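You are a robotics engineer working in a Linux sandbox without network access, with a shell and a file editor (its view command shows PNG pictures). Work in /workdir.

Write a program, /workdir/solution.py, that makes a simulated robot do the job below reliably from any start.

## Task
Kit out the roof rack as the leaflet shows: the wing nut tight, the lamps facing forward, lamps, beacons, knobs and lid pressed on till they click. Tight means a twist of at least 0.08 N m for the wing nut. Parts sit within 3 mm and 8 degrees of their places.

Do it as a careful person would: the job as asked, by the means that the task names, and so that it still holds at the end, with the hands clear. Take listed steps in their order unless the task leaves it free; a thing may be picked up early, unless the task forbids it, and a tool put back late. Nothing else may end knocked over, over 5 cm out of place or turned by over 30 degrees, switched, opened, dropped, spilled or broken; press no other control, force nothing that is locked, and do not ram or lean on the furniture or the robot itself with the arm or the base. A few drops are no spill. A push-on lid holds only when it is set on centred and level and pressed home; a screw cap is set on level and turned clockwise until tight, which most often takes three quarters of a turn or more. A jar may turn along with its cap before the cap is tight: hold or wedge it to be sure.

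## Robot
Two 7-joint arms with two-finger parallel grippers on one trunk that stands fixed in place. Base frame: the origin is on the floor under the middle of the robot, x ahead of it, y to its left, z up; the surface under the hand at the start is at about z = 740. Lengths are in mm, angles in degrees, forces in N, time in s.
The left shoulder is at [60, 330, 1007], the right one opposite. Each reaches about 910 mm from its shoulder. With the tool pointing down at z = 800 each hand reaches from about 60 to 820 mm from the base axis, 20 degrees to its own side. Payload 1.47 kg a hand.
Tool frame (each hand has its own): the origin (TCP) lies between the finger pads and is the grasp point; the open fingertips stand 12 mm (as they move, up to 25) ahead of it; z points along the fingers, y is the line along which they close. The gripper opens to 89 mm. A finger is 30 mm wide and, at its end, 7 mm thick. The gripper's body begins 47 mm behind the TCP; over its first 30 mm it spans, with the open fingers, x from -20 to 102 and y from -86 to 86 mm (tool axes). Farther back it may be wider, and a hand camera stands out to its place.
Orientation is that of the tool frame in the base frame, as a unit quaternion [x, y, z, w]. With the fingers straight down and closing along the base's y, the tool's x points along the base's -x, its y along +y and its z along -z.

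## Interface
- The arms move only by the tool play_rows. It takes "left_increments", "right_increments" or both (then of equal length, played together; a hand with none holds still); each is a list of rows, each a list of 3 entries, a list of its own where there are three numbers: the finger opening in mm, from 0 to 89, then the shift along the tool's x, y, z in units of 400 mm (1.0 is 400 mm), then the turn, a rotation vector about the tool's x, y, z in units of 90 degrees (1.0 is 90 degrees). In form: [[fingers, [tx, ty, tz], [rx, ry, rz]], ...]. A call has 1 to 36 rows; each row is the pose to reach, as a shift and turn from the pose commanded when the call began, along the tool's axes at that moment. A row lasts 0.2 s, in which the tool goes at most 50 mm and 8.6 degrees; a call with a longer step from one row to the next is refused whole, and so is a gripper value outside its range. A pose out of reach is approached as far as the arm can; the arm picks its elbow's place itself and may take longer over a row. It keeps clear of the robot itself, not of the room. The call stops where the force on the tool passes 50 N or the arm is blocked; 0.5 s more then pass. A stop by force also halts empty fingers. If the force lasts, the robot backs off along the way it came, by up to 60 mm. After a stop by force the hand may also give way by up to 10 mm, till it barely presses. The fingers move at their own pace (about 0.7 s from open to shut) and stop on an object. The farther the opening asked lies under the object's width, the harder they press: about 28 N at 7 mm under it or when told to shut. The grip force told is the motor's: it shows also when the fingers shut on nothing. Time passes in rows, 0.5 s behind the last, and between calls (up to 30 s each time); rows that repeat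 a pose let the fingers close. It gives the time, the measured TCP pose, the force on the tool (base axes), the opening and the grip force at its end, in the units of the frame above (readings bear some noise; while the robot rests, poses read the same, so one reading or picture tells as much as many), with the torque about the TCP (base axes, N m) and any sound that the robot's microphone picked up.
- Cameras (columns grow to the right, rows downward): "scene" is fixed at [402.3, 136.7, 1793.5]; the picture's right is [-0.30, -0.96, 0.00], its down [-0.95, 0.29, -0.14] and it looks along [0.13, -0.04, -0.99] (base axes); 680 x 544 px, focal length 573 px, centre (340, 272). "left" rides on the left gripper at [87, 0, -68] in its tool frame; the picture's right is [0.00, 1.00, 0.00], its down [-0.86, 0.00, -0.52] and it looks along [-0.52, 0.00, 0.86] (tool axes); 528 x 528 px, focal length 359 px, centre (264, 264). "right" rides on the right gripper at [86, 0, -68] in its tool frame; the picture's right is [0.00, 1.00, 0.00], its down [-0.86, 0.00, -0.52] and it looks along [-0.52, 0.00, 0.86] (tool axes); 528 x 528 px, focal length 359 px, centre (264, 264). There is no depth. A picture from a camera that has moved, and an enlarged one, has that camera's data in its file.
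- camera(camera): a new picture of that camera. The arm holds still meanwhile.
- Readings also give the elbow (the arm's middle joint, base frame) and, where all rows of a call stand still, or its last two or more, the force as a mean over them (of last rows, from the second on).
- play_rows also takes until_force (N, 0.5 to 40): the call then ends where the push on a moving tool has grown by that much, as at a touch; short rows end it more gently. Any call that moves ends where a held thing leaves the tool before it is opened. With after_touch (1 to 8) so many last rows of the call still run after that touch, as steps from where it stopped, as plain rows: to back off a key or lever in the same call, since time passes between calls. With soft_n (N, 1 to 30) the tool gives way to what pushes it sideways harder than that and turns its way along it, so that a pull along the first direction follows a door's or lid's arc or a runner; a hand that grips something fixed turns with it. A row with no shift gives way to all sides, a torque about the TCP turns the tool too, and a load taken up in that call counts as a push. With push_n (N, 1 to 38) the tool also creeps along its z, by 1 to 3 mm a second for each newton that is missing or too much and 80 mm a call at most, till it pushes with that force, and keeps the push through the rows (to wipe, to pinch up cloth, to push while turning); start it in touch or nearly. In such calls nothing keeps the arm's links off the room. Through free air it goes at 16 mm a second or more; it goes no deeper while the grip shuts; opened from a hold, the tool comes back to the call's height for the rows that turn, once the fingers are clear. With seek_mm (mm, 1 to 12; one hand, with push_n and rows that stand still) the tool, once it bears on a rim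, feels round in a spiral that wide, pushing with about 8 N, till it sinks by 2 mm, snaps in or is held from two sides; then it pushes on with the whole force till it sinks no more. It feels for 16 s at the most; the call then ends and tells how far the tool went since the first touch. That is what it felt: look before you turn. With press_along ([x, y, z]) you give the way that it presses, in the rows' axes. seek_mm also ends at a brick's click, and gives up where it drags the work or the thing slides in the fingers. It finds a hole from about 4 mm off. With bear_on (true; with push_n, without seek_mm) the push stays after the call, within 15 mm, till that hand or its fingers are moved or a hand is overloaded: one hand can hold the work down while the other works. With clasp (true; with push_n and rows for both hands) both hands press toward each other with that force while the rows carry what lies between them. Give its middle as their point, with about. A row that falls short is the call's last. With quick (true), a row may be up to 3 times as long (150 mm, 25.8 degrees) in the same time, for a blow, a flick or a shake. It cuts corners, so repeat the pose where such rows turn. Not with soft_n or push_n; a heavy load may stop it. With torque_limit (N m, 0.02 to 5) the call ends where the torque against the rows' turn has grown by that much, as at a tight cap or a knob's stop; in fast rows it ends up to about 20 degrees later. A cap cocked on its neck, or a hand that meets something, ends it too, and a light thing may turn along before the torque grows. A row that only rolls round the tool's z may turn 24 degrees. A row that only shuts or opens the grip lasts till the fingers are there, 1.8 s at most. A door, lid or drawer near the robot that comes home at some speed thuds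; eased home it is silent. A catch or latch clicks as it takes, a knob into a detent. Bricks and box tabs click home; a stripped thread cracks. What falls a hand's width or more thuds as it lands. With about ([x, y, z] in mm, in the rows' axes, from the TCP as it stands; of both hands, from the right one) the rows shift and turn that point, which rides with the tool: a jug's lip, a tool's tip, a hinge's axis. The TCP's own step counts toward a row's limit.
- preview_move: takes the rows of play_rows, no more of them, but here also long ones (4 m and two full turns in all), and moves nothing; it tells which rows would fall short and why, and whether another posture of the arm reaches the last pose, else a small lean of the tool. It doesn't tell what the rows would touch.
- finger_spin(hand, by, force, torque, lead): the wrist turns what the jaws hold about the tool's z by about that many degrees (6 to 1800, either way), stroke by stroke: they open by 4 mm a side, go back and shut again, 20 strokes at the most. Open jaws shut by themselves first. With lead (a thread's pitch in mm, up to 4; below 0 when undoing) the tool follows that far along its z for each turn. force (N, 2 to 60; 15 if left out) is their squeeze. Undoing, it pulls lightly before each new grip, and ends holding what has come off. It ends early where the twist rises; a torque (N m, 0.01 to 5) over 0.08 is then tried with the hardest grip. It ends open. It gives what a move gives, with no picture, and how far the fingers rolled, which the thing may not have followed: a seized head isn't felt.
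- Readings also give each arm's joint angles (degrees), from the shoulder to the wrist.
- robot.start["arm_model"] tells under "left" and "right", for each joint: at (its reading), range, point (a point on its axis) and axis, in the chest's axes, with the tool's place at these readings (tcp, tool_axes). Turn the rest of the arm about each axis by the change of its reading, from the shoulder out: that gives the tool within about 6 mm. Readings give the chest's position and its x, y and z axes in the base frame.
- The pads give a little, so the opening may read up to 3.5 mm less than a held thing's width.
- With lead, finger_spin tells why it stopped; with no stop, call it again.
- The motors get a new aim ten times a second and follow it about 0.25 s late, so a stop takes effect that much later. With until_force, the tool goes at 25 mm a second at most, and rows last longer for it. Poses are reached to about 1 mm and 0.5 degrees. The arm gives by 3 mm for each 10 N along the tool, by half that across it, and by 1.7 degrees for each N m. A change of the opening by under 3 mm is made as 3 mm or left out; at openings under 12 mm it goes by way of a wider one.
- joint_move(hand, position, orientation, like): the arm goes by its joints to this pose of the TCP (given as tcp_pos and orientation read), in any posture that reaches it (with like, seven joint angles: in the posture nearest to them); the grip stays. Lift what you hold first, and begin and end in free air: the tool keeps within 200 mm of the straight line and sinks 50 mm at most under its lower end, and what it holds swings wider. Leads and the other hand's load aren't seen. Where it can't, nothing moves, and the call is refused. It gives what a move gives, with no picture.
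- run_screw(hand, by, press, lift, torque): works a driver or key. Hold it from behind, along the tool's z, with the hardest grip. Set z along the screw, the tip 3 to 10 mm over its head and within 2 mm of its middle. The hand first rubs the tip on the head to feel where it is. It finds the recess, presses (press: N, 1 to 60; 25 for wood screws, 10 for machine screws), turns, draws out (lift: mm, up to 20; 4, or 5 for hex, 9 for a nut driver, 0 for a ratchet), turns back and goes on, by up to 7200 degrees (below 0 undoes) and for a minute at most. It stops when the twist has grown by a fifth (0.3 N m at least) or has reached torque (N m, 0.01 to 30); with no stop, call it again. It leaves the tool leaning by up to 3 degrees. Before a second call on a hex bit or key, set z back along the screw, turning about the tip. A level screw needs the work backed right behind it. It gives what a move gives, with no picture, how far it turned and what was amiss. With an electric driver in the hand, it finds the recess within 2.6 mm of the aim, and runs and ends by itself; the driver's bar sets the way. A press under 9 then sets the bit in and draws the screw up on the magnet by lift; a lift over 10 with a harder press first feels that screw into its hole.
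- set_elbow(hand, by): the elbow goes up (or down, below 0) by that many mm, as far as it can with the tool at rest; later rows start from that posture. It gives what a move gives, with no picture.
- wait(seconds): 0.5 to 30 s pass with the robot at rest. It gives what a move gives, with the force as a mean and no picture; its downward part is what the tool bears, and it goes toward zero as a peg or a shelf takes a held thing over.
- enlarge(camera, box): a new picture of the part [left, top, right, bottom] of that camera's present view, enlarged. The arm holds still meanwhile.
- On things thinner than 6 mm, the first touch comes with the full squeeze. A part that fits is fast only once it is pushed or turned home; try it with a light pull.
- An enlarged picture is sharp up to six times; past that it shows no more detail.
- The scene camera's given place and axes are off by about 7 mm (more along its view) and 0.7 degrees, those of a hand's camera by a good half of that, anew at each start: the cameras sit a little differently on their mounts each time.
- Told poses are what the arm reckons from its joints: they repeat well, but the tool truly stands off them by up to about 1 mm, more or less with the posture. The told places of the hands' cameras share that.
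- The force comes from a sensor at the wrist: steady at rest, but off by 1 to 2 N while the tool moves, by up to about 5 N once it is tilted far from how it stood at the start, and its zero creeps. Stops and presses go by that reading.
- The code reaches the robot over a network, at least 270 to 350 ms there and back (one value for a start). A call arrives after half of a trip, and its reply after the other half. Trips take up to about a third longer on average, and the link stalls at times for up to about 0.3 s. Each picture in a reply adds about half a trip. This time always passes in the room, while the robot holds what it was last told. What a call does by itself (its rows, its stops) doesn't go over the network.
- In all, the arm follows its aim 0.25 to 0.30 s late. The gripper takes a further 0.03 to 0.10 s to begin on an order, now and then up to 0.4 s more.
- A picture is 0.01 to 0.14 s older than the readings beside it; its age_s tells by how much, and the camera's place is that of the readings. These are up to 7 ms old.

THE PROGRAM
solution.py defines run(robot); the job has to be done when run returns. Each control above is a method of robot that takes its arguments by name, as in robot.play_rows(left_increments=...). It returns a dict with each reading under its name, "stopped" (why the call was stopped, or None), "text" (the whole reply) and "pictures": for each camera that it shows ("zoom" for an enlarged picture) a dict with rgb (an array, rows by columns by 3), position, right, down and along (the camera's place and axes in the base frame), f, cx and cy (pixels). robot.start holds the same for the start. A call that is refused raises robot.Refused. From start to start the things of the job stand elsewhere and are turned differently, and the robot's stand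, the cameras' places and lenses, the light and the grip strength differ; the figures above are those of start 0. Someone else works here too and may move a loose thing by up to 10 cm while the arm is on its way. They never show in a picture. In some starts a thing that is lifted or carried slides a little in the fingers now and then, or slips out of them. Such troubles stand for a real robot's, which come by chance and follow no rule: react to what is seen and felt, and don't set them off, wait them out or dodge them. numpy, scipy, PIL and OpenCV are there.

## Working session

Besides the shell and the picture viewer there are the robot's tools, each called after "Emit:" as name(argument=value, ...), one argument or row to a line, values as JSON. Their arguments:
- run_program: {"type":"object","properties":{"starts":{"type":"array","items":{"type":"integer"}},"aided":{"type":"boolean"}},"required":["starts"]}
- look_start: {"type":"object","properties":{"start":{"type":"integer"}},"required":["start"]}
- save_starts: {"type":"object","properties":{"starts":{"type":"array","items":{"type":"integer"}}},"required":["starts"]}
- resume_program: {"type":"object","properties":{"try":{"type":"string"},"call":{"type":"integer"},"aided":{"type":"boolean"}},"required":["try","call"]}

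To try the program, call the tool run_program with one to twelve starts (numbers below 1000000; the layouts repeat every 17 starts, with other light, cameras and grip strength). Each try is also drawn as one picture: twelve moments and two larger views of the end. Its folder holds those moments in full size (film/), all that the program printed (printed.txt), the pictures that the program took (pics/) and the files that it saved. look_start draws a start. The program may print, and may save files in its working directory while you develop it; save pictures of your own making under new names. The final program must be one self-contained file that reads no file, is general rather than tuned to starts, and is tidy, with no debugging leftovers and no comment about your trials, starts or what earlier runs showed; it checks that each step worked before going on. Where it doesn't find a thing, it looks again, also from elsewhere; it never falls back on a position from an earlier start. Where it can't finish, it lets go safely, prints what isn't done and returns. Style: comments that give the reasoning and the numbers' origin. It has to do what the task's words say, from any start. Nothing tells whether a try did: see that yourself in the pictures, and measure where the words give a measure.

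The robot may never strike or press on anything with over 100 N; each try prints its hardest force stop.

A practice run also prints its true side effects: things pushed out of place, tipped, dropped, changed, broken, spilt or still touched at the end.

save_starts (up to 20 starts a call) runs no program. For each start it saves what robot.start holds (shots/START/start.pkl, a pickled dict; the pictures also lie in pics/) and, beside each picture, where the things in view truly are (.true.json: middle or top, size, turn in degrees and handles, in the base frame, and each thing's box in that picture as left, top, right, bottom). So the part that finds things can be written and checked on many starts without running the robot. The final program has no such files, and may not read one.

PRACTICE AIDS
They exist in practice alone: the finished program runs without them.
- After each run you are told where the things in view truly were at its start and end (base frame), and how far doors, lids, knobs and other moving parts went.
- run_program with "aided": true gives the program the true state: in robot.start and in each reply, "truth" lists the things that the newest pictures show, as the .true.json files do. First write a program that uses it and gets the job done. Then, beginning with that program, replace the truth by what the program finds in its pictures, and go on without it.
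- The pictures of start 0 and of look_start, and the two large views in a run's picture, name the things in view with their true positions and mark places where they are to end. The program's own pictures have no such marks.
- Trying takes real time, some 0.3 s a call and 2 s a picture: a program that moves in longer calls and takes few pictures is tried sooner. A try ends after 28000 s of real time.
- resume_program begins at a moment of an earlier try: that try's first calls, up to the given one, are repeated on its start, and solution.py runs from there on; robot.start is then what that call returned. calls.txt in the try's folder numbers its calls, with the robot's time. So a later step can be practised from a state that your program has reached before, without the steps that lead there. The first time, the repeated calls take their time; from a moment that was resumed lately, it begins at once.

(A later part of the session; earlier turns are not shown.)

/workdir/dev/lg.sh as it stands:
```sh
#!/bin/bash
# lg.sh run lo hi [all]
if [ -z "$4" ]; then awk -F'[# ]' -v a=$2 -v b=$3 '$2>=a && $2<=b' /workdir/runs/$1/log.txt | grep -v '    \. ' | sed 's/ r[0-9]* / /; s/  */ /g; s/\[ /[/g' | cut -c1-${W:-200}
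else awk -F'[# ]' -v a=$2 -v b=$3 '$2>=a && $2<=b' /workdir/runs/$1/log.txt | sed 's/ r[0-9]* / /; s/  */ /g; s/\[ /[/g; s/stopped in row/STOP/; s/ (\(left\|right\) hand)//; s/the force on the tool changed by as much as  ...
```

```bash
cd /workdir; dev/lg.sh 019_start0 36 300; echo; dev/lg.sh 019_start1 36 400
```

```text
#46 t107 calibrated right 0.78 [613.94 70.87 769.24 -0.02 0.05 0.07] [-3.04 4.12 -1. 0.72 -0.14 -0.23]
#46 t107 survey [('wheel', 0.94), ('cooler', 0.91), ('lid', 0.92), ('sand ladder', 0.98), ('sand ladder', 0.96), ('red can', 0.95), ('green can', 0.82), ('blue can', 0.79), ('gas bottle', 0.97), ('ext
#46 t107 === STEP 2 sand ladder
#48 t139 glance 48 [-0.16 -0.16 -0.01 0.05 -0.01 0.03] 0.81 366.46
#52 t150 look sand ladder [49, 52] [547.31 283.83 762.04] tilt 0.0 yaw 0 c0.94 e0.89 ('sand ladder', [0.3, 0.8, 0.0], 0, -90.0)
#52 t150 home? sand ladder [-120.1 265.55 -17.91 0. 0. -0.01]
#52 t150 move sand ladder left 10.26 30 True [547.31 283.83 784.06 -180. -0.07 0. ] [667.66 18.39 801.97 -180. -0.08 -0. ]
#55 t159 hover sand ladder [55] [547.6 283.68 762.05] tilt 0.3 yaw 180 c0.49 e0.90 [0.29 -0.15 0.01 0. -0.29 -0.09] ('sand ladder', [0.6, 0.7, 0.0], 0, -90.0)
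#61 t170 held sand ladder [61] [667.36 17.69 812.53] tilt 0.3 yaw -180 c0.16 e0.89 [0.21 0.01 -0.28 0.21 -0. -0.17] ('sand ladder', [0.4, 0.7, 0.5], 0, -90.0)
#62 t170 glance 62 [-0.23 0.41 -0.59 -0.05 -0.06 -0.02] 0.72 692.4
#64 t177 high [-1.15 0.26 0.76 -0.1 0.23 0.02]
#64 t177 high [-1.15 0.26 0.76 -0.1 0.23 0.02]
#64 t177 high [-1.15 0.26 0.76 -0.1 0.23 0.02]
#64 t177 high [-1.15 0.26 0.76 -0.1 0.23 0.02]
#64 t177 mounted sand ladder False
#68 t183 glance 68 [0.03 -0.54 -0.97 -0.41 -0.1 0.07] 0.77 909.65
#72 t192 look sand ladder [69, 72] [668.67 18.09 779.84] tilt 0.0 yaw 0 c0.95 e0.85 ('sand ladder', [0.7, 0.1, -0.2], 0, -90.0)
#72 t192 home? sand ladder [1.17 -0.22 -0.11 0. -0. 0.02]
#72 t192 === STEP 3 sand ladder
#74 t196 glance 74 [0. 0. 0. 0. 0. 0.] 0.0 0.0
#77 t202 look sand ladder [75, 77] [547.55 346.14 761.55] tilt 0.0 yaw 0 c0.95 e0.90 ('sand ladder', [0.5, 1.1, -0.5], 0, -90.0)
#77 t202 home? sand ladder [-119.4 328.03 -24.4 -0. -0. -0.08]
#77 t202 move sand ladder left 7.88 30 True [547.55 346.14 785.07 180. 0.02 0. ] [667.5 18.3 809.47 -180. -0.15 -0. ]
#79 t206 hover sand ladder [79] [547.33 346.12 761.74] tilt 0.2 yaw 180 c0.45 e0.88 [-0.22 -0.01 0.2 0.04 -0.16 -0.02] ('sand ladder', [0.3, 1.1, -0.3], 0, -90.0)
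#85 t217 held sand ladder [85] [667.72 18.03 812.8 ] tilt 0.2 yaw 180 c0.13 e0.88 [0.19 0.01 -0.35 0.1 0.15 0.19] ('sand ladder', [0.7, 0.0, -0.2], 0, -90.0)
#86 t217 glance 86 [0.14 0.47 -0.61 -0.07 -0.08 -0.08] 0.71 686.21
#88 t224 high [-0.19 0.43 1.11 0.01 0.03 0.25]
#88 t224 high [-0.19 0.43 1.11 0.01 0.03 0.25]
#88 t224 high [-0.19 0.43 1.11 0.01 0.03 0.25]
#88 t224 high [-0.19 0.43 1.11 0.01 0.03 0.25]
#88 t224 mounted sand ladder False
#92 t230 glance 92 [-0.12 -0.48 -1.08 -0.41 -0.14 0.06] 0.76 938.69
#96 t239 look sand ladder [93, 96] [667.92 17.84 786. ] tilt 0.0 yaw -180 c0.97 e0.74 ('sand ladder', [0.9, -0.2, -0.0], 0, -90.0)
#96 t239 home? sand ladder [0.42 -0.43 0.05 0. -0. 0.29]
#96 t239 === STEP 4 knob
#98 t243 glance 98 [0.15 0.46 -0.36 -0.01 -0.04 -0.11] 0.8 177.33
#101 t249 look knob [99, 101] [499.84 231.77 754.81] tilt 0.0 yaw -12 c0.98 e0.82 ('ladder knob', [0.8, 0.8, -0.2], 0, 27.0)
#101 t249 home? knob [-131.84 213.04 -40.29 -0. -0. 3.06]
#101 t249 move knob left 7.42 14.0 True [499.84 231.77 776.97 179.94 4.76 0. ] [631.55 18.65 817.26 23.44 -178.47 0. ]
#103 t255 hover knob [103] none 
#103 t255 TROUBLE the knob is no longer where it was
#106 t260 glance 106 [0.11 -0.32 -0.07 -0.01 -0.03 0.06] 0.78 233.65
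#109 t266 look knob [107, 109] [500.08 230.97 755.1 ] tilt 0.0 yaw -12 c-0.03 e0.02 ('beacon', [47.1, -36.0, -1.9], 93, -132.0)
#115 t278 glance 115 [0.02 0.08 0.1 0.03 -0.1 -0.05] 0.79 716.96
#118 t285 look knob [116, 118] [509.56 170.07 754.84] tilt 0.0 yaw 4 c0.84 e0.69 ('ladder knob', [0.6, 0.1, -0.2], 0, 26.0)
#118 t285 home? knob [-122.21 151.59 -40.26 -0. -0. 4.51]
#118 t285 move knob left 8.87 14.0 True [511.2 178.92 777.01 115.07 -138.41 0. ] [640.39 20.74 817.26 23.45 -178.47 0. ]
#120 t289 hover knob [120] [509.28 170. 754.84] tilt 0.0 yaw 79 c0.73 e0.50 [-0.28 -0.07 -0. 0. 0.01 0.01] ('ladder knob', [0.3, 0.0, -0.2], 0, 26.0)
#126 t300 slid? (0.95, 0.62) (0.99, 0.61)
#126 t300 held knob [126] [631.86 18.47 815.44] tilt 0.3 yaw 15 c0.95 e0.62 [0.14 0.02 -0.08 -0. 0.24 -0. ] ('ladder knob', [-0.1, 0.5, -0.6], 1, -38.0)
#127 t300 glance 127 [0.34 0.36 -0.01 0.13 -0. 0.14] 0.82 584.98
#129 t305 high [0.08 -0.55 6.86 -0.06 -0.22 -0.05]
#130 t308 high [1.76 -0.35 5.35 -0.19 -0.31 0.07]
#131 t308 slid? (0.74, 0.47) (0.87, 0.61)
#131 t308 held knob [131] [633.6 18.74 802.33] tilt 3.8 yaw 15 c0.87 e0.61 [0.04 -0.03 -2.14 -0.02 4.15 0. ] ('ladder knob', [0.6, 0.7, 1.3], 11, -32.0)
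#131 t308 high [0.99 -0.44 7.36 -0.25 3.75 0.07]
#132 t314 high [1.49 -0.81 3.32 -0.02 4.05 -0.05]
#133 t316 high [1.47 -0.88 3.12 -0.02 4.05 -0.18]
#133 t316 mounted knob False
#137 t322 glance 137 [0.84 -0.81 -0.2 0.2 0.09 0.09] 0.78 1152.67
#140 t328 look knob [138, 140] [633.19 18.06 796.12] tilt 0.0 yaw 10 c0.96 e0.86 ('ladder knob', [1.2, 0.1, -0.9], 0, -29.0)
#140 t328 home? knob [0.1 0.03 1.02 0. -0. -4.76]
#143 t341 pressed True [0.81 -0.82 -0.93]
#146 t345 glance 146 [-0.02 0.02 -0.34 0.19 0.11 0.02] 0.79 1139.24
#149 t350 look knob [147, 149] [633.11 17.95 794.83] tilt 0.0 yaw -5 c0.97 e0.84 ('ladder knob', [1.1, 0.9, -1.2], 0, -28.0)
#149 t350 home? knob [0.02 -0.11 -0.27 0. -0. -4.98]
#149 t350 === STEP 5 knob
#151 t354 glance 151 [0.01 0.16 -0.55 0.01 0. 0.14] 0.67 278.86
#154 t360 look knob [152, 154] [416.1 66.31 746.11] tilt 180.0 yaw -179 c0.96 e0.82 ('ladder knob', [1.1, 0.3, 0.1], 180, 115.0)
#154 t360 home? knob [-288.81 49.4 -36.69 143.22 -109.03 0. ]
#154 t360 move knob left 59.45 14.0 False [415.94 78.31 768.07 126.39 128.16 -0. ] [644.71 255.35 778.05 87.26 -87.26 55.59]
#156 t366 hover knob [156] [415.98 66.48 746.08] tilt 179.9 yaw 91 c0.90 e0.76 [-0.12 0.17 -0.03 0.07 -0. -0.1 ] ('ladder knob', [1.0, 0.5, 0.1], 180, 115.0)
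#163 t382 slid? (0.81, 0.53) (0.99, 0.71)
#163 t382 held knob [163] [644.3 238.98 777.87] tilt 115.6 yaw -89 c0.99 e0.71 [-3.7 -0.09 3.24 -0.04 -0.41 -0. ] ('ladder knob', [0.3, -0.0, -4.1], 115, -43.0)
#165 t387 set down [-0.27 0.18 -1.92]
#169 t393 glance 169 [-0.62 -0.14 0.02 0. 0. -0.23] 0.73 130.82
#172 t398 look knob [170, 172] [640.77 247.33 755.7 ] tilt 88.5 yaw 7 c0.92 e0.78 ('ladder knob', [0.8, 0.3, -0.3], 87, 90.0)
#172 t398 home? knob [-62.95 235.17 -33.41 88.54 -0.54 -0.56]
#172 t398 move knob left 29.91 14.0 False [640.71 238.83 779.48 126.16 -126.93 1.6 ] [644.71 258.03 775.69 87.26 -87.26 55.59]
#174 t405 hover knob [174] [640.93 247.17 755.69] tilt 88.5 yaw 90 c0.99 e0.74 [0.16 -0.16 -0. -0.02 0. 0.66] ('ladder knob', [0.9, 0.2, -0.3], 87, 90.0)
#180 t416 slid? (0.84, 0.55) (0.99, 0.91)
#180 t416 held knob [180] [645.6 239.39 778.2 ] tilt 20.4 yaw 90 c0.99 e0.91 [-4.2 -0.08 3.21 -0. 4.3 -0.03] ('ladder knob', [0.6, -0.6, -4.8], 23, 90.0)
#182 t421 set down [-0.15 -0.1 -3.8 ]
#186 t428 glance 186 [-0.44 0.13 0.02 0. 0. -0.22] 0.72 128.76
#189 t433 look knob [187, 189] [644.36 243.84 754.99] tilt 0.0 yaw 7 c0.99 e0.79 ('ladder knob', [0.4, 0.8, -0.0], 0, 90.0)
#189 t433 home? knob [-59.45 225.52 -40.11 0. 0. 6.61]
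#189 t433 move knob left 12.25 14.0 True [644.86 243.18 779.17 156.59 -78.14 13.7 ] [705.94 18.29 819.27 170.93 -45.23 14.95]
#191 t438 hover knob [191] [644.52 243.78 754.96] tilt 0.1 yaw 127 c0.99 e0.79 [0.16 -0.06 -0.03 0.06 0.03 0.08] ('ladder knob', [0.5, 0.8, -0.0], 0, 90.0)
#197 t448 slid? (0.8, 0.49) (0.99, 0.67)
#197 t448 held knob [197] [706.25 18.87 814.51] tilt 10.5 yaw 151 c0.99 e0.67 [-0.19 0.01 0.18 0.02 -10.63 0.01] ('ladder knob', [1.2, 0.9, -0.5], 0, 113.0)
#198 t448 glance 198 [-0.17 -0.08 -0.35 0.01 -0.04 -0.15] 0.81 389.9
#200 t453 high [0.11 -0.43 7.05 0.06 0.01 -0.13]
#201 t455 high [-1.47 0.08 1.07 0.05 0.5 -0.16]
#201 t455 high [-1.47 0.08 1.07 0.05 0.5 -0.16]
#201 t455 high [-1.47 0.08 1.07 0.05 0.5 -0.16]
#202 t458 high [-1.64 0.14 0.47 -0.06 0.47 -0.14]
#202 t458 mounted knob False
#206 t465 glance 206 [0.38 -0.05 -0.15 0.17 0.02 0. ] 0.7 519.25
#210 t474 look knob [207, 210] [705.11 18.52 796.23] tilt 0.0 yaw 152 c0.97 e0.85 ('ladder knob', [1.1, 0.5, -0.8], 0, 106.0)
#210 t474 home? knob [-0.19 0.17 1.13 0. -0. 1.64]
#213 t485 pressed True [1.05 0.05 -0.76]
#216 t489 glance 216 [-0.78 -1.2 -1.18 -0.05 -0.05 -0.05] 0.78 396.92
#219 t497 look knob [217, 219] [705.16 18.3 795.27] tilt 0.0 yaw 151 c0.96 e0.82 ('ladder knob', [1.2, 0.3, -0.7], 0, 106.0)
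#219 t497 home? knob [0.68 1.22 0.17 0. -0. 0.88]

#51 t96 calibrated right 0.81 [564.85 -30.79 768.81 -0.16 0.03 0.03] [1.24 0.88 1.55 -0.63 0.54 -0.2 ]
#51 t96 survey [('wheel', 0.92), ('cooler', 0.87), ('lid', 0.97), ('sand ladder', 0.97), ('sand ladder', 0.96), ('red can', 0.89), ('green can', 0.64), ('blue can', 0.79), ('gas bottle', 0.95), ('exti
#51 t96 === STEP 15 lamp
#53 t127 glance 53 [-0.52 0.2 0.38 -0.02 -0.05 0.09] 0.78 922.12
#56 t133 look lamp [54, 56] [370.71 -97.63 747.85] tilt 90.0 yaw 169 c0.85 e0.75 ('model gas bottle', [-35.3, 95.4, -24.2], 0, 123.0)
#56 t133 home? lamp [-77.99 -114.06 -35.08 106. -35.5 106. ]
#56 t133 move lamp left 39.67 21.5 False [365.08 -93.39 768.07 -170.72 57.04 -0. ] [630.47 172.67 777.05 46.59 -173.87 0. ]
#61 t160 hover lamp [61] [370.62 -97.47 747.8 ] tilt 89.9 yaw 137 c0.97 e0.70 [-0.09 0.16 -0.05 -0.08 -0.08 -0.17] ('model gas bottle', [-35.4, 95.5, -24.2], 0, 123.0)
#67 t172 slid? (0.96, 0.62) (0.96, 0.62)
#67 t172 held lamp [67] [624.49 169.22 782.37] tilt 90.1 yaw -137 c0.96 e0.62 [0.04 -0.05 0.04 -0.12 0.19 -0.1 ] ('sand ladder', [127.5, -13.8, 20.4], 0, -90.0)
#69 t177 set down [-0.01 -0.21 0.39]
#73 t183 glance 73 [0.72 0.58 0.05 0.01 -0. -0.04] 0.79 79.21
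#76 t189 look lamp [74, 76] [624.32 168.8 756.88] tilt 90.0 yaw -81 c0.95 e0.80 ('sand ladder', [127.3, -14.2, -5.1], 0, -90.0)
#76 t189 home? lamp [202.71 150.34 -26.05 23.4 -87.77 23.4 ]
#76 t189 move lamp left 17.26 21.5 False [610.32 160.74 777.52 -143.54 -38.36 -74.72] [614.04 187.02 781.02 73.99 128.16 -23.33]
#78 t196 hover lamp [78] [624.46 168.26 756.79] tilt 90.1 yaw -164 c0.84 e0.86 [0.14 -0.54 -0.08 0.03 -0.11 -0.17] ('sand ladder', [127.5, -14.7, -5.2], 0, -90.0)
#84 t209 slid? (0.27, 0.77) (0.26, 0.77)
#84 t209 held lamp [84] [625.02 167.97 790. ] tilt 0.4 yaw 120 c0.27 e0.77 [-0.31 -0.02 0.42 -0.23 0.41 -0.1 ] ('sand ladder', [128.0, -15.0, 28.0], 0, -90.0)
#86 t214 set down [0.62 -0.03 0.31]
#90 t220 glance 90 [0.28 -1.24 -0.68 -0.19 -0.05 -0.2 ] 0.79 1000.19
#93 t225 look lamp [91, 93] [624.16 170. 765.28] tilt 0.0 yaw 120 c0.78 e0.54 ('sand ladder', [127.2, -13.0, 3.3], 0, -90.0)
#93 t225 home? lamp [187.71 144.91 -33.6 -0. 0. 120.21]
#93 t225 move lamp left 3.41 16.0 True [624.21 169.91 788.82 -46.72 173.83 -0. ] [436.2 25.39 822.42 -127.41 -127.15 -0. ]
#95 t231 hover lamp [95] [624.65 169.99 765.24] tilt 0.1 yaw 119 c0.85 e0.61 [0.49 -0. -0.04 -0.08 -0.09 -1.05] ('sand ladder', [127.7, -13.0, 3.2], 0, -90.0)
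#101 t246 slid? (0.29, 0.77) (0.29, 0.78)
#101 t246 held lamp [101] [435.46 26.11 818.75] tilt 0.7 yaw -0 c0.29 e0.77 [0.09 -0.1 0.19 -0.14 -0.66 -0.16] ('ladder knob', [-16.5, -96.9, 63.8], 0, 68.0)
#102 t246 glance 102 [0.15 0.91 -0.24 -0.12 -0.05 0.09] 0.8 988.35
#104 t251 high [0.4 0.07 5.54 -0.01 0.19 0.19]
#105 t253 high [1.25 -0.39 5.04 -0.09 0.11 0.19]
#106 t253 slid? (0.13, 0.55) (0.15, 0.56)
#106 t253 held lamp [106] [437.58 26.02 804.05] tilt 1.1 yaw -0 c0.13 e0.55 [0.24 -0.12 -0.5 1.13 0.18 0.19] ('ladder knob', [-14.4, -97.0, 49.1], 0, 68.0)
#106 t253 high [0.92 -0.06 5.64 0.2 1.1 -0.02]
#107 t271 high [1.18 4.93 -0.25 -0.88 0.26 0.41]
#108 t273 high [1.39 4.96 -0.45 -0.39 0.27 -0.32]
#108 t273 mounted lamp False
#112 t279 glance 112 [-0.66 0.34 -0.22 -0.09 -0.06 -1.4 ] 0.84 1355.35
#115 t284 look lamp [113, 115] [437.47 29.58 800.29] tilt 0.0 yaw -3 c0.55 e0.47 ('ladder knob', [-14.5, -93.4, 45.3], 0, 68.0)
#115 t284 home? lamp [0.33 0.03 1.41 0. 0. -1.64]
#118 t297 pressed True [1.54 -1.53 -1.85]
#121 t301 glance 121 [0.35 0.3 -0.06 0.03 -0.04 0.05] 0.86 1631.47
#124 t306 look lamp [122, 124] [437.59 29.33 800.39] tilt 0.9 yaw -1 c0.80 e0.58 ('ladder knob', [-14.4, -93.7, 45.4], 0, 68.0)
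#124 t306 home? lamp [-0.03 -0.2 1.52 0.69 0.64 0.53]
#124 t306 === STEP 16 lamp
#126 t311 glance 126 [0.02 -0.22 -0.14 -0.01 -0. 0.04] 0.75 96.01
#130 t319 look lamp [127, 130] [540.75 -221.12 756.88] tilt 90.0 yaw -103 c0.92 e0.79 ('cooler lid', [8.7, 62.9, 1.9], 0, 116.0)
#130 t319 home? lamp [121.85 -220.45 -26.04 -30.74 -86.14 -30.74]
#130 t319 move lamp right 26.25 21.5 False [533.4 -214.81 781.25 52.55 141.83 -14.08] [600.54 169.14 776.13 158.19 0. 85.89]
#133 t333 hover lamp [133] [541.07 -222.24 756.99] tilt 90.1 yaw 153 c0.95 e0.84 [0.32 -1.12 0.11 -0.06 -0.12 0.04] ('cooler lid', [9.1, 61.8, 2.0], 0, 116.0)
#139 t342 TROUBLE the right arm did not get there: it found no way there; nothing moved
#149 t360 glance 149 [0.05 0.73 0.13 -0. -0.01 0.28] 0.91 105.74
#154 t368 look lamp [150, 154] [540.75 -222.15 757. ] tilt 90.0 yaw -76 c0.95 e0.79 ('cooler lid', [8.8, 61.9, 2.0], 0, 116.0)
#154 t368 home? lamp [121.83 -221.53 -25.93 -30.96 -86.08 -30.96]
#154 t368 move lamp right 26.18 21.5 False [533.43 -215.8 781.36 52.91 141.72 -14.18] [600.54 169.14 776.13 158.19 0. 85.89]
#156 t374 hover lamp [156] [540.27 -222.35 756.94] tilt 90.0 yaw -59 c0.93 e0.84 [-0.49 -0.2 -0.06 0.01 0.01 -0.07] ('cooler lid', [8.3, 61.6, 1.9], 0, 116.0)
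#162 t387 slid? (0.63, 0.44) (0.64, 0.42)
#162 t387 held lamp [162] [623.76 169.66 794. ] tilt 3.5 yaw -179 c0.63 e0.44 [0.93 0.09 0.54 0.01 -0.56 -0.01] ('sand ladder', [126.8, -13.3, 32.0], 0, -90.0)
#164 t392 set down [-0.25 0.04 1.39]
#168 t399 glance 168 [0. 0.3 0.01 0. 0. -0.09] 0.77 14.94
#171 t407 look lamp [169, 171] [625.51 171.5 764.76] tilt 1.7 yaw 178 c0.92 e0.59 ('sand ladder', [128.5, -11.5, 2.8], 0, -90.0)
#171 t407 home? lamp [185.15 183.95 -34.11 -2.03 1.7 179.18]
#171 t407 move lamp left 3.61 16.0 True [625.09 171.96 788.29 -124.73 129.57 -2.65] [436.43 -8.26 822.42 -128.81 -125.73 -0. ]
#176 t422 hover lamp [176] [625.6 171.74 764.74] tilt 1.4 yaw 178 c0.74 e0.51 [0.09 0.24 -0.02 0.05 0.32 0.29] ('sand ladder', [128.6, -11.3, 2.7], 0, -90.0)
#183 t437 slid? (0.25, 0.77) (0.25, 0.79)
#183 t437 held lamp [183] [436.36 -8.03 819.06] tilt 1.7 yaw -1 c0.25 e0.77 [-0.71 -0.09 -1.64 -0.09 -1.74 -0.11] ('ladder knob', [-15.6, -131.0, 64.1], 0, 68.0)
#184 t437 glance 184 [-0.3 -0.15 -0.45 -0.14 -0.04 -0.03] 0.79 1029.05
#186 t441 high [0.47 -0.68 6.03 0.04 0.09 0.07]
#187 t443 high [0.63 -0.73 5.83 -0.04 0.01 0.07]
#188 t443 slid? (0.13, 0.7) (0.13, 0.71)
#188 t443 held lamp [188] [436.75 -8.74 804.17] tilt 0.3 yaw -1 c0.13 e0.70 [0.14 -0.04 -0.29 0.27 0.28 -0. ] ('ladder knob', [-15.2, -131.7, 49.2], 0, 68.0)
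#188 t443 high [0.48 -0.35 5.89 0.27 0.18 0.02]
#189 t461 high [3.45 3.27 -0.09 -1.68 -1.36 -0.68]
#190 t463 high [3.61 3.22 -0.19 -1.76 -1.44 -0.68]
#190 t463 mounted lamp False
#194 t469 glance 194 [0.55 1.67 -0.51 -0.25 -0.06 0.19] 0.56 1251.03
#197 t475 look lamp [195, 197] [439.76 -6.73 799.75] tilt 0.0 yaw -1 c0.33 e0.50 ('ladder knob', [-12.2, -129.7, 44.7], 0, 68.0)
#266 t590 TROUBLE the lamp is nowhere to be seen
#267 t595 === SKIPPED 16 the lamp is nowhere to be seen
#267 t595 === STEP 6 beacon
#269 t599 glance 269 [2.72 0.82 0.44 0.03 -0.12 0.06] 0.77 790.59
#272 t604 look beacon [270, 272] [416.64 142.74 756.71] tilt 92.0 yaw -128 c0.96 e0.89 ('beacon', [0.6, -1.3, -0.3], 93, -85.0)
#272 t604 home? beacon [-272.95 110.66 -25.73 91.92 5. 4.82]
#272 t604 move beacon right 41.87 15.5 False [416.54 143.91 780.35 -131.76 120.61 2.32] [562.56 -186.84 780.41 -173.87 -46.59 -0. ]
#274 t614 hover beacon [274] [416.51 142.57 756.65] tilt 92.1 yaw -85 c0.98 e0.88 [-0.13 -0.17 -0.06 0.05 0.01 0.08] ('beacon', [0.5, -1.4, -0.4], 93, -85.0)
#280 t626 held beacon [280] [564.92 -185.67 780.79] tilt 90.3 yaw 1 c0.45 e0.85 [-0.55 -0.13 0.36 0. -0.45 -0.19] ('beacon', [-1.1, -1.7, -0.2], 91, 16.0)
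#282 t631 set down [-0.08 0.02 -0.13]
#286 t635 glance 286 [-0.15 -0.28 -0.23 0. -0.02 0.03] 0.71 268.7
#291 t643 look beacon [287, 291] [565.75 -185.68 756.79] tilt 91.8 yaw 31 c0.95 e0.87 ('beacon', [-0.3, -0.7, -0.2], 93, 31.0)
#291 t643 home? beacon [-125.25 -231.18 -25.69 -47.38 78.63 1.66]
#291 t643 move beacon right 29.16 15.5 False [578.24 -178.18 777.48 169.58 47.03 -17.52] [608.55 169.14 781.53 154.29 -0. 92.71]
#295 t652 hover beacon [295] [565.39 -185.8 756.78] tilt 91.9 yaw 31 c0.85 e0.87 [-0.36 -0.12 -0.01 -0.05 0.09 -0.11] ('beacon', [-0.6, -0.8, -0.2], 93, 31.0)
#301 t664 held beacon [301] [626.46 168.97 788.03] tilt 18.5 yaw 180 c0.88 e0.83 [-0.09 0.08 0.28 0.04 -0.51 0.21] ('beacon', [0.5, -1.0, 0.0], 19, -179.0)
#303 t669 set down [0.35 -0.11 0.12]
#307 t676 glance 307 [0. -0.47 -0. 0. -0. 0.04] 0.73 7.97
#310 t684 look beacon [308, 310] [622.31 169.04 759.7 ] tilt 0.0 yaw -178 c0.96 e0.85 ('beacon', [0.3, -1.0, -0.3], 0, -179.0)
#310 t684 home? beacon [-66.42 130.45 -34.12 0. -0. 2.72]
#310 t684 move beacon left 6.49 15.5 True [622.31 169.04 779.79 -178.12 -25.96 -0. ] [686.13 37.31 813.91 165.61 -70.53 0. ]
#315 t697 hover beacon [315] [622.05 169.04 759.68] tilt 0.1 yaw -164 c0.88 e0.82 [-0.26 -0. -0.03 -0.07 0.06 -0.11] ('beacon', [0.0, -1.0, -0.3], 0, -179.0)
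#321 t707 held beacon [321] [686.62 36.92 812.36] tilt 0.2 yaw 134 c0.36 e0.84 [-0.13 0.01 0.49 0.03 -0.67 0. ] ('beacon', [-0.4, -0.1, -0.6], 0, 117.0)
#322 t707 glance 322 [-1.78 1.17 -1.86 0.03 0.09 -0.12] 0.77 498.62
#324 t712 high [-0.21 -0.22 6.55 -0.06 -0.3 -0.05]
#325 t714 high [-0.6 -0.66 2.45 -0.19 0.01 -0.05]
#325 t714 high [-0.6 -0.66 2.45 -0.19 0.01 -0.05]
#325 t714 high [-0.6 -0.66 2.45 -0.19 0.01 -0.05]
#326 t716 high [-0.67 -0.73 2.45 -0.19 0.01 0.1 ]
#326 t716 mounted beacon False
#330 t722 glance 330 [0.73 -1.02 0.23 0.02 -0.01 0.25] 0.75 330.78
#334 t730 look beacon [331, 334] [686.21 37.89 795.2 ] tilt 0.0 yaw -0 c0.69 e0.82 ('beacon', [0.2, -1.1, -0.8], 0, 117.0)
#334 t730 home? beacon [1.26 0.18 1.37 -0. -0. 0.71]
#336 t738 pressed False [0.77 -0.03 -0.11]
#339 t741 glance 339 [0.77 0.15 -0.79 -0.08 -0.05 -0.11] 0.77 987.9
#343 t749 look beacon [340, 343] [686.26 38.16 795.4 ] tilt 0.0 yaw -0 c0.87 e0.82 ('beacon', [0.3, -0.8, -0.6], 0, 117.0)
#343 t749 home? beacon [0.41 0.53 1.58 0. -0. 0.96]
#345 t760 pressed False [0.78 0.34 -0.33]
#348 t764 glance 348 [0.06 -0.23 -0.5 -0.09 -0.07 -0.03] 0.76 977.1
#352 t771 look beacon [349, 352] [686.03 37.89 795.67] tilt 0.0 yaw 1 c0.52 e0.81 ('beacon', [0.0, -1.1, -0.3], 0, 117.0)
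#352 t771 home? beacon [0.08 0.56 1.85 0. -0. 1.88]
#354 t782 pressed False [-0.01 -0.26 -0.3 ]
#357 t786 glance 357 [0.25 -0.04 -0.78 -0.1 -0.08 0.03] 0.77 999.1
#361 t794 look beacon [358, 361] [685.93 37.91 795.25] tilt 0.0 yaw 0 c0.81 e0.81 ('beacon', [0.9, -1.1, -0.7], 0, 116.0)
#361 t794 home? beacon [-0.24 0.57 1.43 0. -0. 1.34]
#367 t813 pressed True [10.75 -0.78 -4.62]
#368 t814 === SKIPPED 6 the beacon would not go in its place
```

```bash
cd /workdir; W=330 dev/lg.sh 019_start1 102 118 a | grep -v 'glance\|look\|slid'; echo; W=330 dev/lg.sh 019_start1 185 191 a| grep -v 'glance\|look\|slid'; echo; W=330 dev/lg.sh 019_start1 323 337 a| grep -v 'glance\|look\|slid';  W=330 dev/lg.sh 019_start1 362 368 a
```

```text
#103 t249 . l [436.7 25.8 832.7] tilt [-0.2 0.6] gap 16.0 F [0. 0. 0.1] M [0.0, 0.0, 0.0] 
#104 t251 . l [436.9 25.7 827.7] tilt [-0.3 0.6] gap 16.0 F [-0.6 0. 0.4] M [-0.05, 0.0, 0.01] STOP 5: touch 
#104 t251 high [0.4 0.07 5.54 -0.01 0.19 0.19]
#105 t253 . l [437.7 25.3 827.2] tilt [-0.2 0.6] gap 16.0 F [-2.8 1.8 9.4] M [0.05, 0.09, 0.0] 
#105 t253 high [1.25 -0.39 5.04 -0.09 0.11 0.19]
#106 t253 held lamp [106] [437.58 26.02 804.05] tilt 1.1 yaw -0 c0.13 e0.55 [0.24 -0.12 -0.5 1.13 0.18 0.19] ('ladder knob', [-14.4, -97.0, 49.1], 0, 68.0)
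#106 t253 high [0.92 -0.06 5.64 0.2 1.1 -0.02]
#107 t271 . l [437.4 31. 821.4] tilt [0.7 -0.4] gap 15.5 F [-7.1 0.8 7.3] M [0.01, 0.16, -0.01] the left tool went since the first touch: [-0.3, 5.8, -5.9]
#107 t271 high [1.18 4.93 -0.25 -0.88 0.26 0.41]
#108 t273 . l [437.6 30.7 821.2] tilt [0.7 0.1] gap 15.5 F [-8.3 1.7 11.2] M [0.04, 0.23, -0.01] 
#108 t273 high [1.39 4.96 -0.45 -0.39 0.27 -0.32]
#108 t273 mounted lamp False
#109 t275 . l [437.4 30.8 821.9] tilt [0.6 0.1] gap 20.9 F [-0.5 0.1 0.3] M [-0.01, -0.08, 0.0] 
#110 t277 . l [439.4 31.5 844.3] tilt [1.1 -0.4] gap 20.9 F [-0.2 0.2 0. ] M [-0.03, -0.03, 0.0] 
#111 t279 . l [424.7 56.9 886.8] tilt [12. -8.9] gap 88.8 F [0. 0.3 0.2] M [-0.03, 0.0, 0.0] 
#114 t284 . l [445.4 23.7 890.5] tilt [-0.7 -0.1] gap 88.8 F [0.1 0.4 0.1] M [-0.05, 0.01, 0.01] 
#115 t284 home? lamp [0.33 0.03 1.41 0. 0. -1.64]
#116 t292 . l [436.6 29.6 856.1] tilt [-0.1 -0.1] gap 0.0 F [-0.3 0. 0.1] M [-0.01, -0.06, 0.02] 
#117 t295 . l [437.8 29.6 840.1] tilt [-0.1 -0.2] gap 0.0 F [0. 0.3 1. ] M [-0.08, -0.03, 0.01] STOP 10: touch 
#118 t297 . l [438.9 28.1 838.8] tilt [-0. -0.2] gap 0.0 F [-4.1 2.4 14.8] M [0.03, 0.09, 0.01] heard: snap
#118 t297 pressed True [1.54 -1.53 -1.85]

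#185 t440 . l [436.3 -8.4 830.3] tilt [0.1 1.4] gap 15.5 F [-0.3 0.2 0.2] M [-0.03, -0.06, 0.0] 
#186 t441 . l [436.8 -9.1 826.6] tilt [-0.1 1.8] gap 15.5 F [-0.5 0.3 0.2] M [-0.02, -0.06, 0.0] STOP 4: touch 
#186 t441 high [0.47 -0.68 6.03 0.04 0.09 0.07]
#187 t443 . l [436.9 -9.1 826.4] tilt [-0.1 1.7] gap 15.5 F [-3.2 2.4 10.3] M [0.09, 0.05, 0.0] 
#187 t443 high [0.63 -0.73 5.83 -0.04 0.01 0.07]
#188 t443 held lamp [188] [436.75 -8.74 804.17] tilt 0.3 yaw -1 c0.13 e0.70 [0.14 -0.04 -0.29 0.27 0.28 -0. ] ('ladder knob', [-15.2, -131.7, 49.2], 0, 68.0)
#188 t443 high [0.48 -0.35 5.89 0.27 0.18 0.02]
#189 t461 . l [438.9 -4. 820.2] tilt [1.5 -0.3] gap 15.5 F [-4.8 -3.6 8.3] M [-0.14, 0.13, 0.0] the left tool went since the first touch: [2.1, 5.1, -6.0]
#189 t461 high [3.45 3.27 -0.09 -1.68 -1.36 -0.68]
#190 t463 . l [439. -4. 820.1] tilt [1.6 -0.4] gap 15.5 F [-5.8 -2.7 11.8] M [-0.09, 0.15, 0.0] 
#190 t463 high [3.61 3.22 -0.19 -1.76 -1.44 -0.68]
#190 t463 mounted lamp False
#191 t465 . l [438.8 -4.1 821.3] tilt [1.6 -0.4] gap 20.9 F [-0.2 0.1 0.3] M [-0.01, -0.02, 0.01] 

#323 t710 . l [685.1 38.3 823.3] tilt [0.3 -0.2] gap 14.8 F [-0.3 0.4 0.7] M [-0.06, -0.06, 0.0] 
#324 t712 . l [685.2 37.8 820.1] tilt [0.3 -0.2] gap 14.8 F [0.3 0.8 0.7] M [-0.11, -0.01, 0.0] STOP 4: touch 
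#324 t712 high [-0.21 -0.22 6.55 -0.06 -0.3 -0.05]
#325 t714 . l [685.6 37.9 816. ] tilt [0.6 -0.4] gap 14.8 F [-1.9 1.9 9.6] M [-0.04, 0.06, 0.0] 
#325 t714 high [-0.6 -0.66 2.45 -0.19 0.01 -0.05]
#325 t714 high [-0.6 -0.66 2.45 -0.19 0.01 -0.05]
#325 t714 high [-0.6 -0.66 2.45 -0.19 0.01 -0.05]
#326 t716 . l [685.7 37.9 816. ] tilt [0.6 -0.4] gap 14.8 F [-3.2 2.6 12.1] M [-0.03, 0.11, 0.0] 
#326 t716 high [-0.67 -0.73 2.45 -0.19 0.01 0.1 ]
#326 t716 mounted beacon False
#327 t717 . l [685.5 38. 816. ] tilt [0.6 -0.4] gap 20.0 F [0. 0.6 0.6] M [-0.09, 0.0, 0.0] 
#328 t719 . l [684.8 37.7 831.2] tilt [0.6 -0.4] gap 20.0 F [0. 0.6 0.8] M [-0.09, -0.01, 0.0] 
#329 t722 . l [660.7 40.8 881. ] tilt [13.2 -6.3] gap 88.8 F [0.2 0.7 0.7] M [-0.09, 0.03, -0.03] 
#332 t729 . l [667.6 54.8 880.4] tilt [13.4 -6.4] gap 88.8 F [0. 0.1 1. ] M [-0.01, 0.04, -0.02] 
#333 t730 . l [669.2 55.8 880.3] tilt [13.5 -6.1] gap 88.8 F [0.2 0.1 0.6] M [-0.01, 0.03, -0.02] 
#334 t730 home? beacon [1.26 0.18 1.37 -0. -0. 0.71]
#335 t735 . l [685.7 37.3 844.2] tilt [-0.3 -0.1] gap 0.0 F [0.2 0.7 0.2] M [-0.1, 0.01, 0.0] 
#336 t738 . l [687. 37.9 830.4] tilt [0.1 -0.1] gap 0.0 F [-0.3 0.1 3. ] M [-0.05, 0.0, 0.0] 
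#336 t738 pressed False [0.77 -0.03 -0.11]
#337 t739 . l [685.8 38.7 848.8] tilt [0. -0.1] gap 0.0 F [0. 0.7 0.6] M [-0.11, 0.0, -0.01] 
#362 t802 . l [685.6 38.1 845.5] tilt [0.1 -0.2] gap 0.0 F [-0.1 0.8 1.2] M [-0.12, -0.01, 0.01] 
#363 t805 . l [685.9 37.8 830.8] tilt [-0.1 -0.3] gap 0.0 F [0. 0.9 1.6] M [-0.13, -0.04, 0.0] STOP 9: touch 
#364 t807 . l [688.1 36.9 830.1] tilt [0.5 -0.1] gap 0.0 F [-3.1 1.9 14.8] M [-0.04, 0.07, 0.0] 
#365 t809 . l [688.5 36.7 829.9] tilt [0.6 -0.2] gap 0.0 F [-5.9 3.4 22. ] M [0.02, 0.16, 0.0] 
#366 t811 . l [691.7 36.4 828.7] tilt [1.4 -0.4] gap 0.0 F [-3.4 3.4 28.1] M [0.0, 0.1, -0.01] 
#367 t813 . l [696.7 37.1 826. ] tilt [2.4 -0.6] gap 0.0 F [2. 3.8 34.2] M [0.04, 0.02, 0.02] heard: snap
#367 t813 pressed True [10.75 -0.78 -4.62]
#368 t814 . l [682.2 37.9 829.5] tilt [-0.8 0.5] gap 0.0 F [6.1 0.2 10.4] M [-0.15, -0.22, 0.0] 
#368 t814 === SKIPPED 6 the beacon would not go in its place
```

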